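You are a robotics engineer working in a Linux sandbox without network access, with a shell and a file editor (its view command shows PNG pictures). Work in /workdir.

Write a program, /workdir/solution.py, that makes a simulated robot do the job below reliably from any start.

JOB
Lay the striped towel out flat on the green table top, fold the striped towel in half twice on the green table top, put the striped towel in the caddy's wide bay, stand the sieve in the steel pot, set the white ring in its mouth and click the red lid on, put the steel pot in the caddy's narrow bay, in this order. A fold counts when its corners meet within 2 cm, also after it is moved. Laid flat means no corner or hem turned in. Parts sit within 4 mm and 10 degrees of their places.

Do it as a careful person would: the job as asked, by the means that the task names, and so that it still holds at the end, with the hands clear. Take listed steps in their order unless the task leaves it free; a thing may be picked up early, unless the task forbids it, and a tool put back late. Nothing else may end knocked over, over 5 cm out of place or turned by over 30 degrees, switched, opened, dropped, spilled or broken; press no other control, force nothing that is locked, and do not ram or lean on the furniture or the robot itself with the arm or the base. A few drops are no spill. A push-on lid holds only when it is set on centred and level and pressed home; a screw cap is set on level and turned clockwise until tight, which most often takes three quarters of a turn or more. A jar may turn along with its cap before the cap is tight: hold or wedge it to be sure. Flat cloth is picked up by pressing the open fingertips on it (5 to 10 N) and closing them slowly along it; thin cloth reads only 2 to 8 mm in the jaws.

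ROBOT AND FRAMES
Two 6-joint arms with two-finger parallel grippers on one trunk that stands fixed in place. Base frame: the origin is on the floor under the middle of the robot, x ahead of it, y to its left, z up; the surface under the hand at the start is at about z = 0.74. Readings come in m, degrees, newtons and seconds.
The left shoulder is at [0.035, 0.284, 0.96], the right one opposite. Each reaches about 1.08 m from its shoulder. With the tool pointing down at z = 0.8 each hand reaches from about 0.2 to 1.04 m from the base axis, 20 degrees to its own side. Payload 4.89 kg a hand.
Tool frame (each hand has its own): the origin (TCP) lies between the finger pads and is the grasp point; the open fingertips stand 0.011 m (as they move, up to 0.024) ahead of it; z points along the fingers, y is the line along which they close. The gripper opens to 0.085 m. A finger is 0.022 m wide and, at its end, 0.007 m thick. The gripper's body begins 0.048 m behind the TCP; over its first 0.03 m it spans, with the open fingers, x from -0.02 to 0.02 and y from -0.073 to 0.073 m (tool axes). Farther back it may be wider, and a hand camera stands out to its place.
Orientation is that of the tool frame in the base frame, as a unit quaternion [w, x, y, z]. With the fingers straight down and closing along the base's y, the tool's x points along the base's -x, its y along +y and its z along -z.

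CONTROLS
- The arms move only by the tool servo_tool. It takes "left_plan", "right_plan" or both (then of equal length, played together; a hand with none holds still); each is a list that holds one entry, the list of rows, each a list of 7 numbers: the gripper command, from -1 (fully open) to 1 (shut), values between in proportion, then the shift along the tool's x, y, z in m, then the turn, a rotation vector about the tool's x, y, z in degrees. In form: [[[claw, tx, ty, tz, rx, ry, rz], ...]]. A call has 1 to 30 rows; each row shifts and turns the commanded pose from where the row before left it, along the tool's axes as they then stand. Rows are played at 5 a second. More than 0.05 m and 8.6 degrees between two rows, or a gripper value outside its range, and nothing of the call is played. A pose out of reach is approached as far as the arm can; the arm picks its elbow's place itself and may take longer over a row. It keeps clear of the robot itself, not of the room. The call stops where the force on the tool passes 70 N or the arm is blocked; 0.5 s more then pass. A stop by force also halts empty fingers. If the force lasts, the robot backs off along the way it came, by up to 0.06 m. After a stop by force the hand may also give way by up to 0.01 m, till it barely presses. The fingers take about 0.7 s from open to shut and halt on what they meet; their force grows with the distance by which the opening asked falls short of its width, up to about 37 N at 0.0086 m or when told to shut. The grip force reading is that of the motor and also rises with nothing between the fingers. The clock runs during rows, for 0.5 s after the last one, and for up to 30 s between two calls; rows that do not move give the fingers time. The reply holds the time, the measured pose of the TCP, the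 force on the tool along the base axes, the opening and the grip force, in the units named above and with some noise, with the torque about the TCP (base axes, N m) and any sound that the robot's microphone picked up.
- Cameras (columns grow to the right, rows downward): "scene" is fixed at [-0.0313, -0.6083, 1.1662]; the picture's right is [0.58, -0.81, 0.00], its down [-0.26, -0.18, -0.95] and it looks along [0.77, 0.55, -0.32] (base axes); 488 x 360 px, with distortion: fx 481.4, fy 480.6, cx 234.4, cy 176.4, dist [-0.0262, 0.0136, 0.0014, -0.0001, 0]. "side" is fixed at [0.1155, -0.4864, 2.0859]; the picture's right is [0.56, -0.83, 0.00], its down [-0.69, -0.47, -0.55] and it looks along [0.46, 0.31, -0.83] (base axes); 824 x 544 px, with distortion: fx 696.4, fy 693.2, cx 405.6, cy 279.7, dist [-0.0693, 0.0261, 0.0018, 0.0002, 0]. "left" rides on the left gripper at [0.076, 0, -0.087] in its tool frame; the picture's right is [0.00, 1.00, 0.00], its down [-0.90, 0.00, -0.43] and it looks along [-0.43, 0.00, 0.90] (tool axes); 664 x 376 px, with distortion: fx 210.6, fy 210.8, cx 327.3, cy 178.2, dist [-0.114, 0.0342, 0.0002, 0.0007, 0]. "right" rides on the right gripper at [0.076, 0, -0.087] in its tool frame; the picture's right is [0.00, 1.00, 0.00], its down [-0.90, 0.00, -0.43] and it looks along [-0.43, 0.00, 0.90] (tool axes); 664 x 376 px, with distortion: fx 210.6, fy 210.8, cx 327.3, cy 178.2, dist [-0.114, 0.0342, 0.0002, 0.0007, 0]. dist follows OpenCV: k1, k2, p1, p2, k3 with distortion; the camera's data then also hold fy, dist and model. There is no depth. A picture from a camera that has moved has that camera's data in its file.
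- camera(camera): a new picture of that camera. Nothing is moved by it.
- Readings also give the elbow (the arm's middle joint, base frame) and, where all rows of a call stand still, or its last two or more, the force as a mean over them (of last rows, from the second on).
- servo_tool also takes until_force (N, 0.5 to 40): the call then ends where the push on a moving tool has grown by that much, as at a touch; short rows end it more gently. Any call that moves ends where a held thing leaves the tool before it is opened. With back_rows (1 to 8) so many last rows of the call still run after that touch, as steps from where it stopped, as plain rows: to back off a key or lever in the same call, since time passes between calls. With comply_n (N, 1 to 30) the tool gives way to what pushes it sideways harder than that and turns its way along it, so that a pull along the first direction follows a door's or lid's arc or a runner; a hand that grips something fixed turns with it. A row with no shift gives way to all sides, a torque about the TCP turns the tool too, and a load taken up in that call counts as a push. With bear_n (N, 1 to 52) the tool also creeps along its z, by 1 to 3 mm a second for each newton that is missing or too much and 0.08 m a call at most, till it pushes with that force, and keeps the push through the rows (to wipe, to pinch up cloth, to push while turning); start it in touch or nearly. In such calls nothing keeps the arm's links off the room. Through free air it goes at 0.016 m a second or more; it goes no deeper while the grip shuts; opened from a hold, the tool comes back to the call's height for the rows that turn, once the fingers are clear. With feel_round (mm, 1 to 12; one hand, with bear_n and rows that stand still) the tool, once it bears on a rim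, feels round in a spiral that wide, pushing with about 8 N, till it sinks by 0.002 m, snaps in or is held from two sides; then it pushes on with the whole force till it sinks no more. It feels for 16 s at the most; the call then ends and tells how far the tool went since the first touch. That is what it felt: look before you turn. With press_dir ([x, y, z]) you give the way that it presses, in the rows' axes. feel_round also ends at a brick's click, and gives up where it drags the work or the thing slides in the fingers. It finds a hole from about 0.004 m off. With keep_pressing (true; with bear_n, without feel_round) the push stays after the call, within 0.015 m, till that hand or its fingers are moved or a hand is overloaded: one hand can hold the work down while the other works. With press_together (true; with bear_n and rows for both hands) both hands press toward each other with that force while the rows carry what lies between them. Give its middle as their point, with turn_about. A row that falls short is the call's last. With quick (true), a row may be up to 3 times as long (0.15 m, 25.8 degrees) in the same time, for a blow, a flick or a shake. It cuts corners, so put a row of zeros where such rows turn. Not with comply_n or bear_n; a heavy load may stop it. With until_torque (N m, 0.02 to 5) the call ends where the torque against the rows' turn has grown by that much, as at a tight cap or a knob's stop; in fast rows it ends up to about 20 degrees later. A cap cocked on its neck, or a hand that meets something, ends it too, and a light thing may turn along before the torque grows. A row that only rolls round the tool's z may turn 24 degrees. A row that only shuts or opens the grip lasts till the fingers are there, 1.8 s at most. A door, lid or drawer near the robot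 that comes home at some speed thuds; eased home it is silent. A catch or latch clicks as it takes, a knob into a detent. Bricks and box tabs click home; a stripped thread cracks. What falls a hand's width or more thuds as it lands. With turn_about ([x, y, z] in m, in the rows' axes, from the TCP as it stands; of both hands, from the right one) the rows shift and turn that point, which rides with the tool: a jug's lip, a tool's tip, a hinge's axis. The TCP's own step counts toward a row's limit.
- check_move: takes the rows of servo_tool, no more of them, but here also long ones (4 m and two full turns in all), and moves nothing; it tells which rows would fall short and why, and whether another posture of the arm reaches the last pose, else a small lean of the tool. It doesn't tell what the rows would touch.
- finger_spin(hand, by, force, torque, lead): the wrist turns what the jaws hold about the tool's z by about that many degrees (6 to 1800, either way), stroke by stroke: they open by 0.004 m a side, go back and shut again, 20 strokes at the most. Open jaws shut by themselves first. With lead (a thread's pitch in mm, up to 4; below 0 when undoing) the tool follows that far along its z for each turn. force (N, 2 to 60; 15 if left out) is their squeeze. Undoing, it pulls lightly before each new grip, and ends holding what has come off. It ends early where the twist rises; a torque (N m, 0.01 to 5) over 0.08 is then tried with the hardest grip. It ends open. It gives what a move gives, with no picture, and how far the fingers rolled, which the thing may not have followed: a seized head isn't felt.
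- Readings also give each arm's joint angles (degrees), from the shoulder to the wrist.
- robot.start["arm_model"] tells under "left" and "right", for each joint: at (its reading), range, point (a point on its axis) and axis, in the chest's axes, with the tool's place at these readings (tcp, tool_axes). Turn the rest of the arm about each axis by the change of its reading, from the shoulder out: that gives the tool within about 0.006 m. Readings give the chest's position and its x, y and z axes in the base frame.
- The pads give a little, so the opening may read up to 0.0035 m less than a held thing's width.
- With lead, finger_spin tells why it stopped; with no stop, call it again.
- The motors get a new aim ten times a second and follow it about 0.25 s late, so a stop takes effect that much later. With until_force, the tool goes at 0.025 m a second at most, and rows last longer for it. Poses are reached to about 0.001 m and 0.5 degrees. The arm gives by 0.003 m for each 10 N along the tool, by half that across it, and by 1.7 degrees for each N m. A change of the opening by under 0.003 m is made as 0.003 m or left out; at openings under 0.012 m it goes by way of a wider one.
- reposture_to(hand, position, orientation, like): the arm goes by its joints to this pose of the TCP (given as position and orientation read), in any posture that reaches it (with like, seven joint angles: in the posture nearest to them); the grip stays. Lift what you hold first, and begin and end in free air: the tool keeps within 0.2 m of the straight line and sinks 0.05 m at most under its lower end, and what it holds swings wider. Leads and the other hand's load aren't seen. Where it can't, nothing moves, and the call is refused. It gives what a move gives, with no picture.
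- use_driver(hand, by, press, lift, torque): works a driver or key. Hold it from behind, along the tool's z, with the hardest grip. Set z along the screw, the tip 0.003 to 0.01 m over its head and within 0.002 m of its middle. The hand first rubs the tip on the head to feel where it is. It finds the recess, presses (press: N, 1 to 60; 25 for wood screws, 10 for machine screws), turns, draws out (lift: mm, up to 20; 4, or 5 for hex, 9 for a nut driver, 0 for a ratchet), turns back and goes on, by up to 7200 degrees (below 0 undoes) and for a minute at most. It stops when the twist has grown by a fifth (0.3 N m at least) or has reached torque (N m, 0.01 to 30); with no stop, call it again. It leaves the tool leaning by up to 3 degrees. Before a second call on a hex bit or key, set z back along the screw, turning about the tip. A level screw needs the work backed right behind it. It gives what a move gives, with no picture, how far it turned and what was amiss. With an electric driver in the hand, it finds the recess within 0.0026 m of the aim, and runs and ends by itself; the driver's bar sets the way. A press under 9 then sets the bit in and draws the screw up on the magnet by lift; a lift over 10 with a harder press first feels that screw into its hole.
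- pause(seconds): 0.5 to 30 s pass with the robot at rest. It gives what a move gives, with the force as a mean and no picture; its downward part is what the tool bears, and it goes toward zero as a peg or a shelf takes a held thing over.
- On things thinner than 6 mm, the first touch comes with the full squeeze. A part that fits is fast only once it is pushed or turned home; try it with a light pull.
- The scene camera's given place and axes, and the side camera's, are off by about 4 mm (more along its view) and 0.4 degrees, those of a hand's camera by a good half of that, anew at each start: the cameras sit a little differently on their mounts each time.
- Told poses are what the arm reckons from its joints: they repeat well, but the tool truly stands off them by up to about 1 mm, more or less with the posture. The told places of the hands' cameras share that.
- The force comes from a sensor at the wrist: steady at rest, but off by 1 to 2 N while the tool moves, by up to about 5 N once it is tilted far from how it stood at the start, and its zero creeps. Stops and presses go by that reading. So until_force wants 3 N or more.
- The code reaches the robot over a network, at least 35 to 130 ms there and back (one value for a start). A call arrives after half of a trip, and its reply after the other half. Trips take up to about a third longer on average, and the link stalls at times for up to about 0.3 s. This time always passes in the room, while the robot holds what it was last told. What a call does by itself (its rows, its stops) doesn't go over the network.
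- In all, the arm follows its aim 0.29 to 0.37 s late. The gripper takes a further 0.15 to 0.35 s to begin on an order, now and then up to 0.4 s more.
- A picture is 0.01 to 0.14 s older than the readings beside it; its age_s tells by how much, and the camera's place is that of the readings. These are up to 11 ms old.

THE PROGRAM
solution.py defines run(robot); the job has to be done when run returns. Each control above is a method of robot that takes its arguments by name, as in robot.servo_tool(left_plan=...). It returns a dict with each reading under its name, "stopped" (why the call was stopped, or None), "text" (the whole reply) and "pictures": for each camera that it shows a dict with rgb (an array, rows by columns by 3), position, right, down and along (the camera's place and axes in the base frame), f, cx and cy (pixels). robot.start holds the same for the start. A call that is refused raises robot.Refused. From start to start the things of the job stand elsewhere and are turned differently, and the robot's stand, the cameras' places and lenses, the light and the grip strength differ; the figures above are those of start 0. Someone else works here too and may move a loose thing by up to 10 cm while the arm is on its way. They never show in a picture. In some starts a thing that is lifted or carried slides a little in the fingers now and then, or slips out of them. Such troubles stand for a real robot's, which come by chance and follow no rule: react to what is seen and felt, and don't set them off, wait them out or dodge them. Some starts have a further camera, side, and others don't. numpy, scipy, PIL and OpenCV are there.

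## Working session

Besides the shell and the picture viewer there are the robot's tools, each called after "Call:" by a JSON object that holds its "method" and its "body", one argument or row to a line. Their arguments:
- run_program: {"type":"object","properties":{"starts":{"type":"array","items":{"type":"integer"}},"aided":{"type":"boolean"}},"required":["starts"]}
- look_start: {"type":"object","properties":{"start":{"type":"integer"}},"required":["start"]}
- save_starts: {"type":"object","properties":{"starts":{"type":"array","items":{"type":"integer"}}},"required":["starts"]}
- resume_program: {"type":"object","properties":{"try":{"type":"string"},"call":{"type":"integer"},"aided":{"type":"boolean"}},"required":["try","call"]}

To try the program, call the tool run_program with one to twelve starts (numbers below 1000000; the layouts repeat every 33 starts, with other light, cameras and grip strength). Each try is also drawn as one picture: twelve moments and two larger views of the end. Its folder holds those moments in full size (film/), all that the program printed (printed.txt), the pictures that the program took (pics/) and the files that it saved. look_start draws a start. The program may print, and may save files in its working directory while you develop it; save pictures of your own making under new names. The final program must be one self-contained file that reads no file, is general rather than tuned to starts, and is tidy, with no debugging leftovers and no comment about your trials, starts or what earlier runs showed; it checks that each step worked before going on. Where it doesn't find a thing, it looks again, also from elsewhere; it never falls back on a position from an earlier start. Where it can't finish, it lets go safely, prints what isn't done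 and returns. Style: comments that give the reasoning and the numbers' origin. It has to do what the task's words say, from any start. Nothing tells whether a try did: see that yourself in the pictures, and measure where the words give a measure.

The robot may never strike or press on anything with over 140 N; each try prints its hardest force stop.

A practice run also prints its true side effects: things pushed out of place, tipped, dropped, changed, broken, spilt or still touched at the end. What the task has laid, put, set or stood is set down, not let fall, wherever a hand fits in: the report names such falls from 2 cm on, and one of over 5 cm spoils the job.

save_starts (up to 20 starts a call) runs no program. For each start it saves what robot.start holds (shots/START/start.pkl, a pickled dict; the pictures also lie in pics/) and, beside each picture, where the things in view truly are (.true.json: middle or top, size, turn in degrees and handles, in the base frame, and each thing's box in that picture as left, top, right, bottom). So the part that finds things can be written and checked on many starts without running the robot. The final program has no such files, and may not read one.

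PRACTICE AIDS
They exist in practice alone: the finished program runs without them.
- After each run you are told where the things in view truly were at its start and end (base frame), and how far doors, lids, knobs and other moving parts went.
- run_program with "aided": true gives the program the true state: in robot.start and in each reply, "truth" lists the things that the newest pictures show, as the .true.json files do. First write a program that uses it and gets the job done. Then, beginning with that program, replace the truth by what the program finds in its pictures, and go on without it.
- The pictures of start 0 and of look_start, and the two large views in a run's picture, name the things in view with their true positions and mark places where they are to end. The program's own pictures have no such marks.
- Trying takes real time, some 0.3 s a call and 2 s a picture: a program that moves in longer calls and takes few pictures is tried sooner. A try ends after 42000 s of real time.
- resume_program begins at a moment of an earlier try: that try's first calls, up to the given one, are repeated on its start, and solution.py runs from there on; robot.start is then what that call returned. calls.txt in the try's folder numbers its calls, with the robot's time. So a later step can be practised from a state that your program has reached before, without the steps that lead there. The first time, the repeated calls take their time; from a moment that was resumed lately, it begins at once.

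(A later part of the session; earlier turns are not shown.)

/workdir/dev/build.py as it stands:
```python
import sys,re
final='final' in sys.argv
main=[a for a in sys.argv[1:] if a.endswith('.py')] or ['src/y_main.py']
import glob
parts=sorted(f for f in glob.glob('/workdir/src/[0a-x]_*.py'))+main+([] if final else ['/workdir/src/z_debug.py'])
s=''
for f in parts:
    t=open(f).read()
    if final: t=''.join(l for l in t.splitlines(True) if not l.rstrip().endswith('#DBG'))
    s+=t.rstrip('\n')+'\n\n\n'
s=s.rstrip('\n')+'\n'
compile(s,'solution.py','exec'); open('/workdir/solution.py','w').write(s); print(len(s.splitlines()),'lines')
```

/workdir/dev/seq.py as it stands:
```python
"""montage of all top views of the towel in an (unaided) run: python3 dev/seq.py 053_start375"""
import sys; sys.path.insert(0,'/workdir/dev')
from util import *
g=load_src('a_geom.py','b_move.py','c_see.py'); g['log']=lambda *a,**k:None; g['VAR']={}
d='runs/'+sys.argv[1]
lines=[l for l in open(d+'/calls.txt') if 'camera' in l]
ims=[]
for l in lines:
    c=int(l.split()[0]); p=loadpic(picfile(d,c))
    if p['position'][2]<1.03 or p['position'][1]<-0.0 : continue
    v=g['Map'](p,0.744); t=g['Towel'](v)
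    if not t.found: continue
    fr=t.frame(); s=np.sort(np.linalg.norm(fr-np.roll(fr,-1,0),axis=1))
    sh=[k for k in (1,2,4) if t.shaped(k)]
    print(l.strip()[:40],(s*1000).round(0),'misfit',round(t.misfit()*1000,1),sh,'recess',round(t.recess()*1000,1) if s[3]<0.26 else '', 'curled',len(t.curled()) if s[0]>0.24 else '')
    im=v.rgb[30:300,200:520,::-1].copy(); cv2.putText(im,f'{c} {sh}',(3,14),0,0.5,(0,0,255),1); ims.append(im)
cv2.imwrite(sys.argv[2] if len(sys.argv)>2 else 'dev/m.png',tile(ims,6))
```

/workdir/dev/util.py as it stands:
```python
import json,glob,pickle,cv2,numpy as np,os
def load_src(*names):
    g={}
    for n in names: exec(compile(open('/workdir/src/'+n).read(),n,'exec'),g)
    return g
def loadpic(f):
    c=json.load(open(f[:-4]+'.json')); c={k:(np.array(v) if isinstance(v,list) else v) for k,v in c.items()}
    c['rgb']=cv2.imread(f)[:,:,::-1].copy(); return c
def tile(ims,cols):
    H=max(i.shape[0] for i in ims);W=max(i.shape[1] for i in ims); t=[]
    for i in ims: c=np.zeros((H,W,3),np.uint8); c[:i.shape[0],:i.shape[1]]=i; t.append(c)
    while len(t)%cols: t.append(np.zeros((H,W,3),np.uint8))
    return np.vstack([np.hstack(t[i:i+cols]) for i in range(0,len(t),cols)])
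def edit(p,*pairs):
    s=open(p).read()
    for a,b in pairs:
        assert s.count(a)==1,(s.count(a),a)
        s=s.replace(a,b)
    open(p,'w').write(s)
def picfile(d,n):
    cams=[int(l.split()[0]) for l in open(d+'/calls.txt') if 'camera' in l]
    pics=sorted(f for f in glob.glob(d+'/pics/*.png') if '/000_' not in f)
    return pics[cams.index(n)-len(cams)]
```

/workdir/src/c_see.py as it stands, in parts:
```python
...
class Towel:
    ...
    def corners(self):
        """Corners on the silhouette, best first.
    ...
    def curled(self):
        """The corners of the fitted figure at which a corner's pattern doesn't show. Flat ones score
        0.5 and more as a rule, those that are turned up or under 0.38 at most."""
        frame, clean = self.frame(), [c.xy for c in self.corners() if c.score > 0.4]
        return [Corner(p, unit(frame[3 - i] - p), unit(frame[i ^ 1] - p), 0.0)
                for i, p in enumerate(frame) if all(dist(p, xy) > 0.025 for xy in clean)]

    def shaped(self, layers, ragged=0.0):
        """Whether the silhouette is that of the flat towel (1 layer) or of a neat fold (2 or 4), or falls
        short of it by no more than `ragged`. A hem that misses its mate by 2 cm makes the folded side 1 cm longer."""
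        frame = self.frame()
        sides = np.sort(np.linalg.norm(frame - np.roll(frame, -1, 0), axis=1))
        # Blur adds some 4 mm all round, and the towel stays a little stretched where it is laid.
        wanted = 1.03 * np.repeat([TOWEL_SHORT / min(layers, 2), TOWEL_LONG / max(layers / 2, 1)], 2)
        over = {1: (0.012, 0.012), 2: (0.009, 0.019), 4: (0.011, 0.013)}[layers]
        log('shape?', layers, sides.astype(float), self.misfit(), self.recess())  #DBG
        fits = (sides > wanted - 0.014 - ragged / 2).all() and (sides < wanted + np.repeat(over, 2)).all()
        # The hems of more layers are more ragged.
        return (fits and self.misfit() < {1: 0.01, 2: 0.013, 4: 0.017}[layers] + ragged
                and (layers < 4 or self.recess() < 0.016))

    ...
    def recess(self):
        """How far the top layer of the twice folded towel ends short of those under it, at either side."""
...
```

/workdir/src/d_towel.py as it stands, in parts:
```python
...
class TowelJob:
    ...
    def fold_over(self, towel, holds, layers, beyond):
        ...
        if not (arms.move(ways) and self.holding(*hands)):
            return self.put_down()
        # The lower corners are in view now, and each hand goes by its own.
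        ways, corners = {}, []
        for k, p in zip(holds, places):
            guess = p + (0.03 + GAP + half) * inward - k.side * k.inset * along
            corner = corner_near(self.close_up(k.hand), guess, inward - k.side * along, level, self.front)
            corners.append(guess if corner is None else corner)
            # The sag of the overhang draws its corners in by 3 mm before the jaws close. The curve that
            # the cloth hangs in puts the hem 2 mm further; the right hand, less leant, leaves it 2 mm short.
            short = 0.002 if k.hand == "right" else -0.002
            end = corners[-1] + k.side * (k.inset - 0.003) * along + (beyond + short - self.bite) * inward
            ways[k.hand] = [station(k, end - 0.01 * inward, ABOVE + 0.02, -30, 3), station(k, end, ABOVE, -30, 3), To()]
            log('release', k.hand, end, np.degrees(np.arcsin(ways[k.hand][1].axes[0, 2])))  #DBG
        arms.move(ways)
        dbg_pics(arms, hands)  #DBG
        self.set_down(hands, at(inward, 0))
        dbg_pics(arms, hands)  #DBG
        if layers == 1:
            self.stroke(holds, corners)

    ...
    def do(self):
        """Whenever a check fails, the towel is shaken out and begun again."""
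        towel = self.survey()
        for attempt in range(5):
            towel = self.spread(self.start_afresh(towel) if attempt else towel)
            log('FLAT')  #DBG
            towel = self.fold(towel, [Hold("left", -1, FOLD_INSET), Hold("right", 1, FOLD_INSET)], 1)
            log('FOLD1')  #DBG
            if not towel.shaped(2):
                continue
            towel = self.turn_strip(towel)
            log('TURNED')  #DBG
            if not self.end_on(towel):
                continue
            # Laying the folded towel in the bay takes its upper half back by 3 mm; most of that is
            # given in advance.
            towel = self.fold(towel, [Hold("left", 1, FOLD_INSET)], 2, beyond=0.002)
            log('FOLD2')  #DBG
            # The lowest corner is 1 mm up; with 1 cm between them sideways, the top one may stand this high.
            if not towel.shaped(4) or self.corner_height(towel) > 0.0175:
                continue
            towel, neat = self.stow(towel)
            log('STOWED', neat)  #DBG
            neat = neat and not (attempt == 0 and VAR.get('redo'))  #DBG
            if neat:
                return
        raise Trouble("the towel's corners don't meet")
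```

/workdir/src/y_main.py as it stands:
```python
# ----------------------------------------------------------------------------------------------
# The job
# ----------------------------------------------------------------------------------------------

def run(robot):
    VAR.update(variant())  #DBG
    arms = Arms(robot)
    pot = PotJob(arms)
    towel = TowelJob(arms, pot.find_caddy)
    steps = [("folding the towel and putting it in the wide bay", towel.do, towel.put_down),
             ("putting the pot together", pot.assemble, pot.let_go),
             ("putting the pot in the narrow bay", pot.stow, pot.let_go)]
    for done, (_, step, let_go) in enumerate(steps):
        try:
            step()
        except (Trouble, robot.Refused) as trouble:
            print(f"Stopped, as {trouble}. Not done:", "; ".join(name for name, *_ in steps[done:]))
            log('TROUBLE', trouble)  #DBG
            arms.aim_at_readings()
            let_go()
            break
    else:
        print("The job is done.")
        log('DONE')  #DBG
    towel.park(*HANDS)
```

```bash
cd /workdir && python3 - <<'E'
import sys; sys.path.insert(0,'dev')
from util import edit
edit('src/c_see.py',
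('''        # Blur adds some 4 mm all round, and the towel stays a little stretched where it is laid.
''','''        # Blur adds 4 to 9 mm all round, and the towel stays a little stretched where it is laid.
'''),
('over = {1: (0.012, 0.012), 2: (0.009, 0.019), 4: (0.011, 0.013)}[layers]','over = {1: (0.022, 0.022), 2: (0.011, 0.023), 4: (0.011, 0.013)}[layers]'),
('''        # The hems of more layers are more ragged.
''','''        # The hems of more layers are more ragged. Of the 2 cm between the corners, the top one may
        # take up 16 mm by standing high, which leaves 12 mm for falling short.
'''),
('self.recess() < 0.016','self.recess() < 0.012'))
edit('src/d_towel.py',
('''            # The sag of the overhang draws its corners in by 3 mm before the jaws close. The curve that
            # the cloth hangs in puts the hem 2 mm further; the right hand, less leant, leaves it 2 mm short.
            short = 0.002 if k.hand == "right" else -0.002
            end = corners[-1] + k.side * (k.inset - 0.003) * along + (beyond + short - self.bite) * inward
''','''            # The sag of the overhang draws its corners in before the jaws close, by 4 mm on one layer
            # and by 1 mm on two. The right hand, less leant than the left, leaves the hem 2 mm short.
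            sag, short = 0.004 if layers == 1 else 0.001, 0.002 if k.hand == "right" else 0
            end = corners[-1] + k.side * (k.inset - sag) * along + (beyond + short - self.bite) * inward
'''),
('''            # Laying the folded towel in the bay takes its upper half back by 3 mm; most of that is
            # given in advance.
''','''            # Laying the folded towel in the bay takes its upper half back by 2 mm, so that is given in advance.
'''))
E
for a in "0 0" "0 0.1"; do python3 dev/fake2.py $a 2>&1 | tail -1; done; python3 dev/build.py final; diff dev/final_053.py solution.py; awk 'length>120{print FNR": "$0}' solution.py
cat > /tmp/rec.py <<'E'
# every twice-folded view of the unaided runs against the new limits
import sys; sys.path.insert(0,'/workdir/dev')
from util import *
g={}; exec(open('/workdir/solution.py').read(),g)
d='runs/053_start376'
for c in (41,57,73,89):
    t=g['Towel'](g['Map'](loadpic(picfile(d,c)),0.742)); print(c,t.shaped(1),len(t.curled()))
for s,c in ((375,259),(377,249),(376,386),(374,180)):
    t=g['Towel'](g['Map'](loadpic(picfile(f'runs/053_start{s}',c)),0.753)); print(s,t.shaped(4))
E
python3 /tmp/rec.py; cp solution.py dev/final_054.py
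```

```text
The job is done.
The job is done.
1903 lines
561c561
<         # Blur adds some 4 mm all round, and the towel stays a little stretched where it is laid.
---
>         # Blur adds 4 to 9 mm all round, and the towel stays a little stretched where it is laid.
563c563
<         over = {1: (0.012, 0.012), 2: (0.009, 0.019), 4: (0.011, 0.013)}[layers]
---
>         over = {1: (0.022, 0.022), 2: (0.011, 0.023), 4: (0.011, 0.013)}[layers]
565c565,566
<         # The hems of more layers are more ragged.
---
>         # The hems of more layers are more ragged. Of the 2 cm between the corners, the top one may
>         # take up 16 mm by standing high, which leaves 12 mm for falling short.
567c568
<                 and (layers < 4 or self.recess() < 0.016))
---
>                 and (layers < 4 or self.recess() < 0.012))
1264,1267c1265,1268
<             # The sag of the overhang draws its corners in by 3 mm before the jaws close. The curve that
<             # the cloth hangs in puts the hem 2 mm further; the right hand, less leant, leaves it 2 mm short.
<             short = 0.002 if k.hand == "right" else -0.002
<             end = corners[-1] + k.side * (k.inset - 0.003) * along + (beyond + short - self.bite) * inward
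---
>             # The sag of the overhang draws its corners in before the jaws close, by 4 mm on one layer
>             # and by 1 mm on two. The right hand, less leant than the left, leaves the hem 2 mm short.
>             sag, short = 0.004 if layers == 1 else 0.001, 0.002 if k.hand == "right" else 0
>             end = corners[-1] + k.side * (k.inset - sag) * along + (beyond + short - self.bite) * inward
1419,1420c1420
<             # Laying the folded towel in the bay takes its upper half back by 3 mm; most of that is
<             # given in advance.
---
>             # Laying the folded towel in the bay takes its upper half back by 2 mm, so that is given in advance.
41 True 0
57 True 0
73 True 0
89 True 0
375 False
377 True
376 True
374 True
```

```bash
cd /workdir && sed -i 's/2: (0.011, 0.023)/2: (0.009, 0.023)/' src/c_see.py && python3 dev/build.py final && cp solution.py dev/final_054.py && grep -n "over = " solution.py && grep -cE "DBG|dbg|VAR" solution.py
```

```text
1903 lines
563:        over = {1: (0.022, 0.022), 2: (0.009, 0.023), 4: (0.011, 0.013)}[layers]
0
```

Call:
{"method": "run_program", "body": {
  "starts": [378,379,380,381,382,383,384,385,386,387,388,389]
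}}

```text
start 378: the program ran to its end; ended at 738 s after 393 calls; force stops 0; side effects: none; picture: runs/054_start378/film.png
truly, at the start (base frame, m): striped towel middle [0.906, 0.158, 0.758], its own corners [[0.771, 0.143, 0.773], [0.868, 0.166, 0.741], [1.013, 0.237, 0.741], [0.919, 0.06, 0.741]], 25% lying open; green table top top [0.875, 0.15, 0.74], turned -90.0 degrees; caddy's wide bay top [0.905, -0.213, 0.745], turned -90.0 degrees; steel pot middle [0.682, -0.151, 0.768], turned 83.0 degrees; brass sieve middle [0.717, -0.219, 0.764], turned -166.0 degrees; splash ring middle [0.708, -0.293, 0.747], turned -40.0 degrees; washer lid middle [0.681, -0.391, 0.75], turned -157.0 degrees; caddy's narrow bay top [0.905, -0.34, 0.745], turned -90.0 degrees; wooden caddy middle [0.905, -0.25, 0.756], turned -90.0 degrees; folded yellow t-shirt middle [0.808, 0.548, 0.77], turned -89.0 degrees
truly, at the end (base frame, m): striped towel middle [0.904, -0.209, 0.749], its own corners [[0.804, -0.144, 0.749], [0.802, -0.146, 0.75], [0.804, -0.143, 0.758], [0.81, -0.144, 0.762]], 26% lying open; green table top top [0.875, 0.15, 0.74], turned -90.0 degrees; caddy's wide bay top [0.905, -0.213, 0.745], turned -90.0 degrees; steel pot middle [0.902, -0.34, 0.773], turned 83.0 degrees; brass sieve middle [0.903, -0.34, 0.773], turned -167.0 degrees; splash ring middle [0.902, -0.341, 0.802], turned -41.0 degrees; washer lid middle [0.902, -0.34, 0.802], turned -157.0 degrees; caddy's narrow bay top [0.905, -0.34, 0.745], turned -90.0 degrees; folded yellow t-shirt middle [0.808, 0.548, 0.77], turned -89.0 degrees; folded yellow t-shirt middle [0.803, 0.552, 0.75], turned -91.0 degrees; door lever middle [0.489, 0.772, 1.021], turned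 to -0.0 degrees (shut 0.0, open 40.0); wooden caddy middle [0.905, -0.25, 0.756], turned -90.0 degrees
truly, parts that move: door lever turns from 0 (shut) to 40 (open) degrees: -0 at the start, -0 to -0 on the way, -0 at the end
The job is done.

start 379: the program ran to its end; ended at 459 s after 244 calls; force stops 0; side effects: none; picture: runs/054_start379/film.png
truly, at the start (base frame, m): striped towel middle [0.852, 0.173, 0.762], its own corners [[0.741, 0.129, 0.749], [0.813, 0.181, 0.741], [0.977, 0.252, 0.741], [0.857, 0.241, 0.741]], 20% lying open; green table top top [0.875, 0.15, 0.74], turned -90.0 degrees; caddy's wide bay top [0.905, -0.213, 0.745], turned -90.0 degrees; steel pot middle [0.709, -0.12, 0.768], turned 140.0 degrees; brass sieve middle [0.723, -0.204, 0.764], turned 48.0 degrees; splash ring middle [0.659, -0.348, 0.747], turned 145.0 degrees; washer lid middle [0.644, -0.239, 0.75], turned -13.0 degrees; caddy's narrow bay top [0.905, -0.34, 0.745], turned -90.0 degrees; wooden caddy middle [0.905, -0.25, 0.756], turned -90.0 degrees
truly, at the end (base frame, m): striped towel middle [0.929, -0.192, 0.749], its own corners [[0.829, -0.125, 0.75], [0.834, -0.124, 0.752], [0.833, -0.124, 0.747], [0.832, -0.124, 0.749]], 26% lying open; green table top top [0.875, 0.15, 0.74], turned -90.0 degrees; caddy's wide bay top [0.936, -0.199, 0.745], turned -93.0 degrees; steel pot middle [0.927, -0.326, 0.773], turned 140.0 degrees; brass sieve middle [0.926, -0.325, 0.773], turned 50.0 degrees; splash ring middle [0.927, -0.325, 0.802], turned 145.0 degrees; washer lid middle [0.927, -0.326, 0.802], turned -13.0 degrees; caddy's narrow bay top [0.93, -0.326, 0.745], turned -93.0 degrees; folded yellow t-shirt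 middle [0.808, 0.548, 0.77], turned -89.0 degrees; folded yellow t-shirt middle [0.803, 0.552, 0.75], turned -91.0 degrees; door lever middle [0.489, 0.772, 1.021], turned to -0.0 degrees (shut 0.0, open 40.0); wooden caddy middle [0.934, -0.236, 0.756], turned -93.0 degrees
truly, parts that move: door lever turns from 0 (shut) to 40 (open) degrees: -0 at the start, -0 to -0 on the way, -0 at the end
The job is done.

start 380: the program ran to its end; ended at 318 s after 187 calls; force stops 0; side effects: none; picture: runs/054_start380/film.png
truly, at the start (base frame, m): striped towel middle [0.906, 0.158, 0.758], its own corners [[0.771, 0.143, 0.773], [0.868, 0.166, 0.741], [1.013, 0.236, 0.741], [0.919, 0.059, 0.741]], 25% lying open; green table top top [0.875, 0.15, 0.74], turned -90.0 degrees; caddy's wide bay top [0.905, -0.213, 0.745], turned -90.0 degrees; steel pot middle [0.723, -0.158, 0.768], turned 53.0 degrees; brass sieve middle [0.681, -0.291, 0.764], turned -166.0 degrees; splash ring middle [0.635, -0.145, 0.747], turned -111.0 degrees; washer lid middle [0.664, -0.364, 0.75], turned 88.0 degrees; caddy's narrow bay top [0.905, -0.34, 0.745], turned -90.0 degrees; wooden caddy middle [0.905, -0.25, 0.756], turned -90.0 degrees; folded yellow t-shirt middle [0.808, 0.548, 0.77], turned -89.0 degrees; folded yellow t-shirt middle [0.803, 0.552, 0.75], turned -91.0 degrees
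truly, at the end (base frame, m): striped towel middle [0.906, -0.213, 0.749], its own corners [[0.806, -0.148, 0.75], [0.806, -0.15, 0.748], [0.808, -0.146, 0.747], [0.811, -0.147, 0.746]], 27% lying open; green table top top [0.875, 0.15, 0.74], turned -90.0 degrees; caddy's wide bay top [0.905, -0.213, 0.745], turned -90.0 degrees; steel pot middle [0.905, -0.34, 0.773], turned 53.0 degrees; brass sieve middle [0.905, -0.34, 0.773], turned -165.0 degrees; splash ring middle [0.905, -0.34, 0.802], turned -111.0 degrees; washer lid middle [0.905, -0.34, 0.802], turned 88.0 degrees; caddy's narrow bay top [0.905, -0.34, 0.745], turned -90.0 degrees; folded yellow t-shirt middle [0.808, 0.548, 0.77], turned -89.0 degrees; folded yellow t-shirt middle [0.803, 0.552, 0.75], turned -91.0 degrees; wooden caddy middle [0.905, -0.25, 0.756], turned -90.0 degrees
The job is done.

start 381: the program ran to its end; ended at 512 s after 253 calls; force stops 0; side effects: none; picture: runs/054_start381/film.png
truly, at the start (base frame, m): striped towel middle [0.898, 0.148, 0.761], its own corners [[0.793, 0.101, 0.756], [0.859, 0.155, 0.741], [0.994, 0.243, 0.741], [0.903, 0.234, 0.741]], 21% lying open; green table top top [0.925, 0.15, 0.74], turned -90.0 degrees; caddy's wide bay top [0.955, -0.213, 0.745], turned -90.0 degrees; steel pot middle [0.766, -0.176, 0.768], turned -94.0 degrees; brass sieve middle [0.723, -0.299, 0.764], turned -86.0 degrees; splash ring middle [0.698, -0.17, 0.747], turned 175.0 degrees; washer lid middle [0.721, -0.372, 0.75], turned -142.0 degrees; caddy's narrow bay top [0.955, -0.34, 0.745], turned -90.0 degrees; wooden caddy middle [0.955, -0.25, 0.756], turned -90.0 degrees
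truly, at the end (base frame, m): striped towel middle [0.954, -0.211, 0.75], its own corners [[0.852, -0.144, 0.749], [0.858, -0.143, 0.75], [0.854, -0.145, 0.746], [0.852, -0.147, 0.747]], 26% lying open; green table top top [0.925, 0.15, 0.74], turned -90.0 degrees; caddy's wide bay top [0.955, -0.213, 0.745], turned -90.0 degrees; steel pot middle [0.953, -0.338, 0.773], turned -87.0 degrees; brass sieve middle [0.954, -0.338, 0.773], turned -77.0 degrees; splash ring middle [0.953, -0.338, 0.802], turned 179.0 degrees; washer lid middle [0.953, -0.338, 0.802], turned -139.0 degrees; caddy's narrow bay top [0.955, -0.34, 0.745], turned -90.0 degrees; folded yellow t-shirt middle [0.858, 0.548, 0.77], turned -89.0 degrees; folded yellow t-shirt middle [0.853, 0.552, 0.75], turned -91.0 degrees; wooden caddy middle [0.955, -0.25, 0.756], turned -90.0 degrees
The job is done.

start 382: the program ran to its end; ended at 395 s after 201 calls; force stops 0; side effects: none; picture: runs/054_start382/film.png
truly, at the start (base frame, m): striped towel middle [0.912, 0.129, 0.76], its own corners [[0.805, 0.078, 0.76], [0.864, 0.156, 0.741], [1.026, 0.213, 0.741], [0.962, 0.033, 0.741]], 23% lying open; caddy's wide bay top [0.955, -0.213, 0.745], turned -90.0 degrees; steel pot middle [0.73, -0.153, 0.768], turned 56.0 degrees; brass sieve middle [0.706, -0.264, 0.764], turned -107.0 degrees; splash ring middle [0.771, -0.26, 0.747], turned 179.0 degrees; washer lid middle [0.735, -0.356, 0.75], turned -16.0 degrees; caddy's narrow bay top [0.955, -0.34, 0.745], turned -90.0 degrees; wooden caddy middle [0.955, -0.25, 0.756], turned -90.0 degrees
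truly, at the end (base frame, m): striped towel middle [0.957, -0.213, 0.749], its own corners [[0.855, -0.149, 0.756], [0.853, -0.151, 0.75], [0.857, -0.152, 0.748], [0.858, -0.15, 0.746]], 26% lying open; green table top top [0.925, 0.15, 0.74], turned -90.0 degrees; caddy's wide bay top [0.955, -0.213, 0.745], turned -90.0 degrees; steel pot middle [0.954, -0.338, 0.773], turned 54.0 degrees; brass sieve middle [0.954, -0.338, 0.773], turned -108.0 degrees; splash ring middle [0.954, -0.338, 0.802], turned 178.0 degrees; washer lid middle [0.954, -0.338, 0.802], turned -17.0 degrees; caddy's narrow bay top [0.955, -0.34, 0.745], turned -90.0 degrees; door lever middle [0.539, 0.772, 1.021], turned to -0.0 degrees (shut 0.0, open 40.0); folded yellow t-shirt middle [0.858, 0.548, 0.77], turned -89.0 degrees; folded yellow t-shirt middle [0.853, 0.552, 0.75], turned -91.0 degrees; wooden caddy middle [0.955, -0.25, 0.756], turned -90.0 degrees
truly, parts that move: door lever turns from 0 (shut) to 40 (open) degrees: -0 at the start, -0 to -0 on the way, -0 at the end
The job is done.

start 383: the program ran to its end; ended at 354 s after 188 calls; force stops 0; side effects: none; picture: runs/054_start383/film.png
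truly, at the start (base frame, m): striped towel middle [0.941, 0.216, 0.761], its own corners [[0.826, 0.185, 0.758], [0.906, 0.213, 0.741], [1.053, 0.289, 0.741], [0.925, 0.3, 0.741]], 23% lying open; green table top top [0.875, 0.15, 0.74], turned -90.0 degrees; caddy's wide bay top [0.905, -0.213, 0.745], turned -90.0 degrees; steel pot middle [0.714, -0.12, 0.768], turned 45.0 degrees; brass sieve middle [0.716, -0.279, 0.764], turned -159.0 degrees; splash ring middle [0.705, -0.203, 0.747], turned -54.0 degrees; washer lid middle [0.651, -0.368, 0.75], turned 74.0 degrees; caddy's narrow bay top [0.905, -0.34, 0.745], turned -90.0 degrees
truly, at the end (base frame, m): striped towel middle [0.898, -0.211, 0.749], its own corners [[0.797, -0.145, 0.75], [0.801, -0.146, 0.752], [0.8, -0.143, 0.747], [0.799, -0.142, 0.749]], 27% lying open; green table top top [0.875, 0.15, 0.74], turned -90.0 degrees; caddy's wide bay top [0.905, -0.213, 0.745], turned -90.0 degrees; steel pot middle [0.902, -0.34, 0.773], turned 48.0 degrees; brass sieve middle [0.902, -0.341, 0.773], turned -153.0 degrees; splash ring middle [0.902, -0.34, 0.802], turned -50.0 degrees; washer lid middle [0.902, -0.34, 0.802], turned 73.0 degrees; caddy's narrow bay top [0.905, -0.34, 0.745], turned -90.0 degrees; folded yellow t-shirt middle [0.808, 0.548, 0.77], turned -89.0 degrees; folded yellow t-shirt middle [0.803, 0.552, 0.75], turned -91.0 degrees; door lever middle [0.489, 0.772, 1.021], turned to -0.0 degrees (shut 0.0, open 40.0); wooden caddy middle [0.905, -0.25, 0.756], turned -90.0 degrees
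truly, parts that move: door lever turns from 0 (shut) to 40 (open) degrees: -0 at the start, -0 to -0 on the way, -0 at the end
The job is done.

start 384: the program ran to its end; ended at 1484 s after 779 calls; force stops 0; side effects: none; picture: runs/054_start384/film.png
truly, at the start (base frame, m): striped towel middle [0.858, 0.152, 0.761], its own corners [[0.752, 0.105, 0.766], [0.814, 0.167, 0.741], [0.984, 0.227, 0.741], [0.87, 0.057, 0.741]], 22% lying open; green table top top [0.875, 0.15, 0.74], turned -90.0 degrees; caddy's wide bay top [0.905, -0.213, 0.745], turned -90.0 degrees; steel pot middle [0.723, -0.163, 0.768], turned 32.0 degrees; brass sieve middle [0.649, -0.128, 0.764], turned -122.0 degrees; splash ring middle [0.668, -0.247, 0.747], turned 4.0 degrees; washer lid middle [0.719, -0.361, 0.75], turned -111.0 degrees; caddy's narrow bay top [0.905, -0.34, 0.745], turned -90.0 degrees
truly, at the end (base frame, m): striped towel middle [0.904, -0.207, 0.749], its own corners [[0.8, -0.146, 0.75], [0.805, -0.143, 0.749], [0.804, -0.144, 0.749], [0.798, -0.152, 0.75]], 26% lying open; green table top top [0.875, 0.15, 0.74], turned -90.0 degrees; caddy's wide bay top [0.905, -0.213, 0.745], turned -90.0 degrees; steel pot middle [0.903, -0.34, 0.773], turned 38.0 degrees; brass sieve middle [0.903, -0.34, 0.773], turned -117.0 degrees; splash ring middle [0.903, -0.339, 0.802], turned 9.0 degrees; washer lid middle [0.903, -0.34, 0.802], turned -111.0 degrees; caddy's narrow bay top [0.905, -0.34, 0.745], turned -90.0 degrees; folded yellow t-shirt middle [0.804, 0.555, 0.77], turned -95.0 degrees; folded yellow t-shirt middle [0.801, 0.554, 0.75], turned -93.0 degrees; door lever middle [0.489, 0.772, 1.021], turned to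 -0.0 degrees (shut 0.0, open 40.0); wooden caddy middle [0.905, -0.25, 0.756], turned -90.0 degrees
truly, parts that move: door lever turns from 0 (shut) to 40 (open) degrees: -0 at the start, -0 to -0 on the way, -0 at the end
The job is done.

start 385: the program ran to its end; ended at 888 s after 425 calls; force stops 0; side effects: none; picture: runs/054_start385/film.png
truly, at the start (base frame, m): striped towel middle [0.962, 0.22, 0.76], its own corners [[0.85, 0.17, 0.755], [0.915, 0.236, 0.741], [1.085, 0.286, 0.741], [0.989, 0.128, 0.741]], 22% lying open; green table top top [0.925, 0.15, 0.74], turned -90.0 degrees; caddy's wide bay top [0.955, -0.213, 0.745], turned -90.0 degrees; steel pot middle [0.704, -0.271, 0.768], turned 83.0 degrees; brass sieve middle [0.769, -0.15, 0.764], turned -84.0 degrees; splash ring middle [0.775, -0.273, 0.747], turned 178.0 degrees; washer lid middle [0.762, -0.373, 0.75], turned 129.0 degrees; caddy's narrow bay top [0.955, -0.34, 0.745], turned -90.0 degrees
truly, at the end (base frame, m): striped towel middle [0.95, -0.205, 0.749], its own corners [[0.849, -0.142, 0.746], [0.852, -0.144, 0.748], [0.848, -0.145, 0.754], [0.852, -0.141, 0.752]], 26% lying open; green table top top [0.925, 0.15, 0.74], turned -90.0 degrees; caddy's wide bay top [0.955, -0.213, 0.745], turned -90.0 degrees; steel pot middle [0.953, -0.34, 0.773], turned 81.0 degrees; brass sieve middle [0.953, -0.34, 0.773], turned -84.0 degrees; splash ring middle [0.953, -0.34, 0.802], turned -177.0 degrees; washer lid middle [0.953, -0.34, 0.802], turned 129.0 degrees; caddy's narrow bay top [0.955, -0.34, 0.745], turned -90.0 degrees; door lever middle [0.539, 0.772, 1.021], turned to -0.0 degrees (shut 0.0, open 40.0); folded yellow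 t-shirt middle [0.858, 0.548, 0.77], turned -89.0 degrees; folded yellow t-shirt middle [0.853, 0.552, 0.75], turned -91.0 degrees; wooden caddy middle [0.955, -0.25, 0.756], turned -90.0 degrees
truly, parts that move: door lever turns from 0 (shut) to 40 (open) degrees: -0 at the start, -0 to -0 on the way, -0 at the end
The job is done.

start 386: the program ran to its end; ended at 540 s after 283 calls; force stops 0; side effects: none; picture: runs/054_start386/film.png
truly, at the start (base frame, m): striped towel middle [0.906, 0.158, 0.758], its own corners [[0.771, 0.143, 0.773], [0.868, 0.166, 0.741], [1.013, 0.236, 0.741], [0.919, 0.059, 0.741]], 25% lying open; green table top top [0.875, 0.15, 0.74], turned -90.0 degrees; caddy's wide bay top [0.905, -0.213, 0.745], turned -90.0 degrees; steel pot middle [0.729, -0.135, 0.768], turned 160.0 degrees; brass sieve middle [0.645, -0.119, 0.764], turned 64.0 degrees; splash ring middle [0.666, -0.21, 0.747], turned -167.0 degrees; washer lid middle [0.71, -0.356, 0.75], turned -158.0 degrees; caddy's narrow bay top [0.905, -0.34, 0.745], turned -90.0 degrees; wooden caddy middle [0.905, -0.25, 0.756], turned -90.0 degrees
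truly, at the end (base frame, m): striped towel middle [0.909, -0.215, 0.749], its own corners [[0.816, -0.15, 0.746], [0.816, -0.15, 0.748], [0.801, -0.153, 0.746], [0.806, -0.147, 0.752]], 26% lying open; green table top top [0.875, 0.15, 0.74], turned -90.0 degrees; caddy's wide bay top [0.905, -0.213, 0.745], turned -90.0 degrees; steel pot middle [0.905, -0.341, 0.773], turned 158.0 degrees; brass sieve middle [0.904, -0.341, 0.773], turned 65.0 degrees; splash ring middle [0.905, -0.341, 0.802], turned -167.0 degrees; washer lid middle [0.905, -0.341, 0.802], turned -159.0 degrees; caddy's narrow bay top [0.905, -0.34, 0.745], turned -90.0 degrees; folded yellow t-shirt middle [0.808, 0.548, 0.77], turned -89.0 degrees; folded yellow t-shirt middle [0.803, 0.552, 0.75], turned -91.0 degrees; door lever middle [0.489, 0.772, 1.021], turned to -0.0 degrees (shut 0.0, open 40.0); wooden caddy middle [0.905, -0.25, 0.756], turned -90.0 degrees
truly, parts that move: door lever turns from 0 (shut) to 40 (open) degrees: -0 at the start, -0 to -0 on the way, -0 at the end
The job is done.

start 387: the program ran to its end; ended at 341 s after 193 calls; force stops 0; side effects: none; picture: runs/054_start387/film.png
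truly, at the start (base frame, m): striped towel middle [0.906, 0.158, 0.758], its own corners [[0.771, 0.143, 0.773], [0.868, 0.166, 0.741], [1.013, 0.236, 0.741], [0.919, 0.059, 0.741]], 25% lying open; green table top top [0.875, 0.15, 0.74], turned -90.0 degrees; caddy's wide bay top [0.905, -0.213, 0.745], turned -90.0 degrees; steel pot middle [0.714, -0.181, 0.768], turned 10.0 degrees; brass sieve middle [0.649, -0.139, 0.764], turned 173.0 degrees; splash ring middle [0.658, -0.285, 0.747], turned 116.0 degrees; washer lid middle [0.689, -0.373, 0.75], turned 121.0 degrees; caddy's narrow bay top [0.905, -0.34, 0.745], turned -90.0 degrees
truly, at the end (base frame, m): striped towel middle [0.907, -0.212, 0.748], its own corners [[0.808, -0.149, 0.746], [0.804, -0.151, 0.746], [0.803, -0.149, 0.754], [0.809, -0.149, 0.754]], 26% lying open; green table top top [0.875, 0.15, 0.74], turned -90.0 degrees; caddy's wide bay top [0.905, -0.213, 0.745], turned -90.0 degrees; steel pot middle [0.904, -0.339, 0.773], turned 10.0 degrees; brass sieve middle [0.902, -0.338, 0.773], turned 173.0 degrees; splash ring middle [0.904, -0.339, 0.802], turned 117.0 degrees; washer lid middle [0.904, -0.339, 0.802], turned 121.0 degrees; caddy's narrow bay top [0.905, -0.34, 0.745], turned -90.0 degrees; folded yellow t-shirt middle [0.808, 0.548, 0.77], turned -89.0 degrees; folded yellow t-shirt middle [0.803, 0.552, 0.75], turned -91.0 degrees; door lever middle [0.489, 0.772, 1.021], turned to -0.0 degrees (shut 0.0, open 40.0); wooden caddy middle [0.905, -0.25, 0.756], turned -90.0 degrees
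truly, parts that move: door lever turns from 0 (shut) to 40 (open) degrees: -0 at the start, -0 to -0 on the way, -0 at the end
The job is done.

start 388: the program ran to its end; ended at 730 s after 352 calls; force stops 0; side effects: none; picture: runs/054_start388/film.png
truly, at the start (base frame, m): striped towel middle [0.846, 0.164, 0.759], its own corners [[0.732, 0.126, 0.742], [0.803, 0.187, 0.741], [0.953, 0.232, 0.741], [0.885, 0.073, 0.741]], 22% lying open; green table top top [0.875, 0.15, 0.74], turned -90.0 degrees; caddy's wide bay top [0.905, -0.213, 0.745], turned -90.0 degrees; steel pot middle [0.682, -0.126, 0.768], turned 142.0 degrees; brass sieve middle [0.685, -0.313, 0.764], turned -77.0 degrees; splash ring middle [0.708, -0.213, 0.747], turned -25.0 degrees; washer lid middle [0.687, -0.384, 0.75], turned -95.0 degrees; caddy's narrow bay top [0.905, -0.34, 0.745], turned -90.0 degrees; wooden caddy middle [0.905, -0.25, 0.756], turned -90.0 degrees
truly, at the end (base frame, m): striped towel middle [0.906, -0.204, 0.75], its own corners [[0.804, -0.144, 0.748], [0.809, -0.144, 0.756], [0.806, -0.139, 0.761], [0.815, -0.138, 0.763]], 26% lying open; green table top top [0.875, 0.15, 0.74], turned -90.0 degrees; caddy's wide bay top [0.905, -0.213, 0.745], turned -90.0 degrees; steel pot middle [0.902, -0.339, 0.773], turned 142.0 degrees; brass sieve middle [0.903, -0.34, 0.773], turned -81.0 degrees; splash ring middle [0.902, -0.339, 0.802], turned -25.0 degrees; washer lid middle [0.902, -0.339, 0.802], turned -95.0 degrees; caddy's narrow bay top [0.905, -0.34, 0.745], turned -90.0 degrees; folded yellow t-shirt middle [0.808, 0.548, 0.77], turned -89.0 degrees; folded yellow t-shirt middle [0.803, 0.552, 0.75],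 turned -91.0 degrees; door lever middle [0.489, 0.772, 1.021], turned to -0.0 degrees (shut 0.0, open 40.0); wooden caddy middle [0.905, -0.25, 0.756], turned -90.0 degrees
truly, parts that move: door lever turns from 0 (shut) to 40 (open) degrees: -0 at the start, -0 to -0 on the way, -0 at the end
The job is done.

start 389: the program ran to its end; ended at 392 s after 205 calls; force stops 0; side effects: none; picture: runs/054_start389/film.png
truly, at the start (base frame, m): striped towel middle [0.904, 0.303, 0.759], its own corners [[0.792, 0.254, 0.758], [0.854, 0.303, 0.741], [1.026, 0.372, 0.741], [0.915, 0.401, 0.741]], 23% lying open; green table top top [0.875, 0.25, 0.74], turned -90.0 degrees; caddy's wide bay top [0.905, -0.113, 0.745], turned -90.0 degrees; steel pot middle [0.716, -0.06, 0.768], turned 174.0 degrees; brass sieve middle [0.634, -0.037, 0.764], turned -4.0 degrees; splash ring middle [0.708, -0.242, 0.747], turned -137.0 degrees; washer lid middle [0.69, -0.137, 0.75], turned -2.0 degrees; caddy's narrow bay top [0.905, -0.24, 0.745], turned -90.0 degrees
truly, at the end (base frame, m): striped towel middle [0.902, -0.105, 0.749], its own corners [[0.795, -0.043, 0.749], [0.801, -0.041, 0.75], [0.802, -0.045, 0.746], [0.803, -0.043, 0.747]], 26% lying open; green table top top [0.875, 0.25, 0.74], turned -90.0 degrees; caddy's wide bay top [0.905, -0.113, 0.745], turned -90.0 degrees; steel pot middle [0.904, -0.239, 0.773], turned 176.0 degrees; brass sieve middle [0.904, -0.238, 0.773], turned -1.0 degrees; splash ring middle [0.904, -0.24, 0.802], turned -137.0 degrees; washer lid middle [0.904, -0.239, 0.802], turned -2.0 degrees; caddy's narrow bay top [0.905, -0.24, 0.745], turned -90.0 degrees; folded yellow t-shirt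 middle [0.808, 0.648, 0.77], turned -89.0 degrees; wooden caddy middle [0.905, -0.15, 0.756], turned -90.0 degrees; folded yellow t-shirt middle [0.803, 0.652, 0.75], turned -91.0 degrees
The job is done.
```

```bash
cd /workdir && cmp solution.py dev/final_054.py && cmp solution.py runs/054_start389/solution.py && echo same && python3 - <<'E'
import numpy as np, itertools
C={378:[[0.804,-0.144,0.749],[0.802,-0.146,0.75],[0.804,-0.143,0.758],[0.81,-0.144,0.762]],
379:[[0.829,-0.125,0.75],[0.834,-0.124,0.752],[0.833,-0.124,0.747],[0.832,-0.124,0.749]],
380:[[0.806,-0.148,0.75],[0.806,-0.15,0.748],[0.808,-0.146,0.747],[0.811,-0.147,0.746]],
381:[[0.852,-0.144,0.749],[0.858,-0.143,0.75],[0.854,-0.145,0.746],[0.852,-0.147,0.747]],
382:[[0.855,-0.149,0.756],[0.853,-0.151,0.75],[0.857,-0.152,0.748],[0.858,-0.15,0.746]],
383:[[0.797,-0.145,0.75],[0.801,-0.146,0.752],[0.8,-0.143,0.747],[0.799,-0.142,0.749]],
384:[[0.8,-0.146,0.75],[0.805,-0.143,0.749],[0.804,-0.144,0.749],[0.798,-0.152,0.75]],
385:[[0.849,-0.142,0.746],[0.852,-0.144,0.748],[0.848,-0.145,0.754],[0.852,-0.141,0.752]],
386:[[0.816,-0.15,0.746],[0.816,-0.15,0.748],[0.801,-0.153,0.746],[0.806,-0.147,0.752]],
387:[[0.808,-0.149,0.746],[0.804,-0.151,0.746],[0.803,-0.149,0.754],[0.809,-0.149,0.754]],
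388:[[0.804,-0.144,0.748],[0.809,-0.144,0.756],[0.806,-0.139,0.761],[0.815,-0.138,0.763]],
389:[[0.795,-0.043,0.749],[0.801,-0.041,0.75],[0.802,-0.045,0.746],[0.803,-0.043,0.747]]}
for k,c in C.items():
    c=np.array(c); print(k,round(max(1000*np.linalg.norm(a-b) for a in c for b in c),1))
E
for s in 378 379 381 384 385 386 388; do echo "== $s"; python3 dev/seq.py 054_start$s dev/m$s.png > /tmp/seq$s.txt; grep -o "\[[124]\]\|\[\]" /tmp/seq$s.txt | tr -d '\n' | sed 's/\[\]/./g'; echo; done; python3 dev/incaddy.py 054
```

```text
same
378 14.6
379 5.5
380 6.5
381 7.8
382 10.5
383 5.9
384 11.4
385 8.6
386 15.4
387 9.6
388 19.5
389 8.2
== 378
.........[1][1].............................[1][1][2][2][2][4][4]
== 379
....[1]....[1][1][2][2][4][4]
== 381
.....[1][1].....[1][2][2][2][4][4]
== 384
......[1][2][2][2][4]......................................................................................[1][1][2][2][4][4]
== 385
...................[1][2][2][2][2][2][4]........[1][1][2][2][2][2][4][4]
== 386
....[1][1][2][2][2][4]...[1][2][2][2][4][4]
== 388
..........................[1][2][2][4][4]
378 [288 141x211 m8 r6.8] h14.2 [296 141x208 m4 r6.6] [312C 136x204 m4 r5.1]
379 [141 140x208 m7 r2.8] h6.3 [149 140x210 m4 r3.0] [165C 134x205 m5 r4.4]
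380 [86 135x204 m3 r3.7] h6.9 [94 135x206 m3 r2.6] [110C 138x208 m6 r1.0]
381 [151 137x205 m5 r3.2] h4.7 [159 137x205 m5 r3.9] [175C 137x207 m5 r6.7]
382 [100 140x211 m3 r4.6] h13.9 [108 139x212 m3 r2.8] [124C 137x209 m3 r1.2]
383 [2 131x235 m39 r-16.5] [84 141x210 m5 r4.3] h5.9 [92 141x211 m5 r4.7] [108C 134x203 m4 r5.1]
384 [87 139x209 m5 r3.0] h20.3 [101 138x160 m24 r-13.1] [107 136x160 m23 r-12.1] [114 139x162 m31 r-15.0] [120 141x163 m32 r-13.8] [126 139x163 m32 r-13.6] [132 137x167 m36 r-12.6] [138 139x163 m31 r-12.3] [144 140x164 m33 r-11.7] [150 139x164 m34 r-11.5] [156 140x165 m37 r-10.8] [162 141x162 m31 r-11.2] [168 138x167 m36 r-10.3] [174 141x163 m31 r-10.6] [180 141x162 m32 r-10.8] [186 140x165 m35 r-10.6] [192 141x163 m34 r-9.4] [198 140x166 m36 r-10.0] [205 141x163 m33 r-10.0] [211 141x163 m32 r-10.2] [217 141x163 m31 r-10.5] [224 141x164 m34 r-10.1] [230 142x163 m32 r-10.5] [236 142x164 m33 r-9.6] [242 141x163 m33 r-10.4] [248 140x165 m33 r-11.3] [254 141x163 m31 r-10.8] [260 141x164 m33 r-10.5] [266 140x163 m31 r-10.4] [272 141x163 m33 r-10.4] [278 141x163 m32 r-11.0] [284 140x163 m31 r-11.2] [290 141x164 m34 r-10.0] [296 140x164 m32 r-11.5] [302 140x165 m33 r-10.4] [309 139x165 m33 r-11.5] [315 140x163 m32 r-10.3] [323 140x167 m37 r-10.0] [329 140x166 m34 r-8.5] [335 141x164 m32 r-8.0] [341 140x166 m34 r-9.0] [347 140x166 m36 r-8.0] [353 141x166 m36 r-8.4] [359 141x166 m36 r-7.8] [365 140x166 m38 r-7.2] [371 141x166 m34 r-7.9] [377 141x166 m34 r-8.5] [383 141x166 m34 r-7.4] [389 141x165 m34 r-8.3] [396 142x163 m32 r-8.0] [402 143x165 m36 r-7.8] [408 141x166 m36 r-7.2] [414 142x165 m36 r-7.8] [420 140x166 m36 r-8.3] [426 140x166 m36 r-7.8] [432 142x165 m35 r-8.4] [438 140x166 m37 r-8.5] [446 141x164 m32 r-8.8] [452 140x165 m36 r-9.5] [458 141x166 m34 r-7.8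] [464 142x164 m33 r-8.5] [470 142x165 m35 r-8.4] [476 142x164 m33 r-8.4] [482 141x166 m34 r-7.3] [489 139x165 m34 r-11.9] [495 141x164 m34 r-9.7] [501 143x164 m36 r-9.3] [507 140x165 m35 r-9.4] [513 141x163 m31 r-9.2] [520 140x163 m31 r-10.6] [532 149x169 m78 rinf] [544 136x160 m48 r30.6] [556 157x189 m63 r89.5] [676 140x211 m7 r1.2] h12.0 [684 140x209 m3 r3.0] [700C 136x205 m5 r5.0]
385 [191 141x209 m4 r5.7] h19.0 [323 140x212 m11 r4.7] h10.0 [331 139x209 m5 r4.8] [347C 136x203 m5 r5.0]
386 [85 139x210 m4 r5.0] h15.9 [169 140x210 m7 r7.4] h8.3 [177 140x213 m5 r6.3] [193C 138x211 m5 r5.0]
387 [84 141x215 m11 r6.3] h13.6 [92 141x211 m4 r4.9] [108C 135x206 m4 r3.0]
388 [248 140x208 m10 r4.9] h17.9 [256 140x206 m3 r5.2] [274C 136x203 m3 r6.8]
389 [92 137x207 m6 r2.9] h6.9 [100 136x209 m5 r0.8] [116C 135x207 m3 r2.8]
```

View /workdir/dev/m384.png

```text
read_image /workdir/dev/m384.png failed: ret.returncode=1, ret.stderr=b'convert: the picture is 1920x4860 pixels; each side may be at most 4096\n'
```

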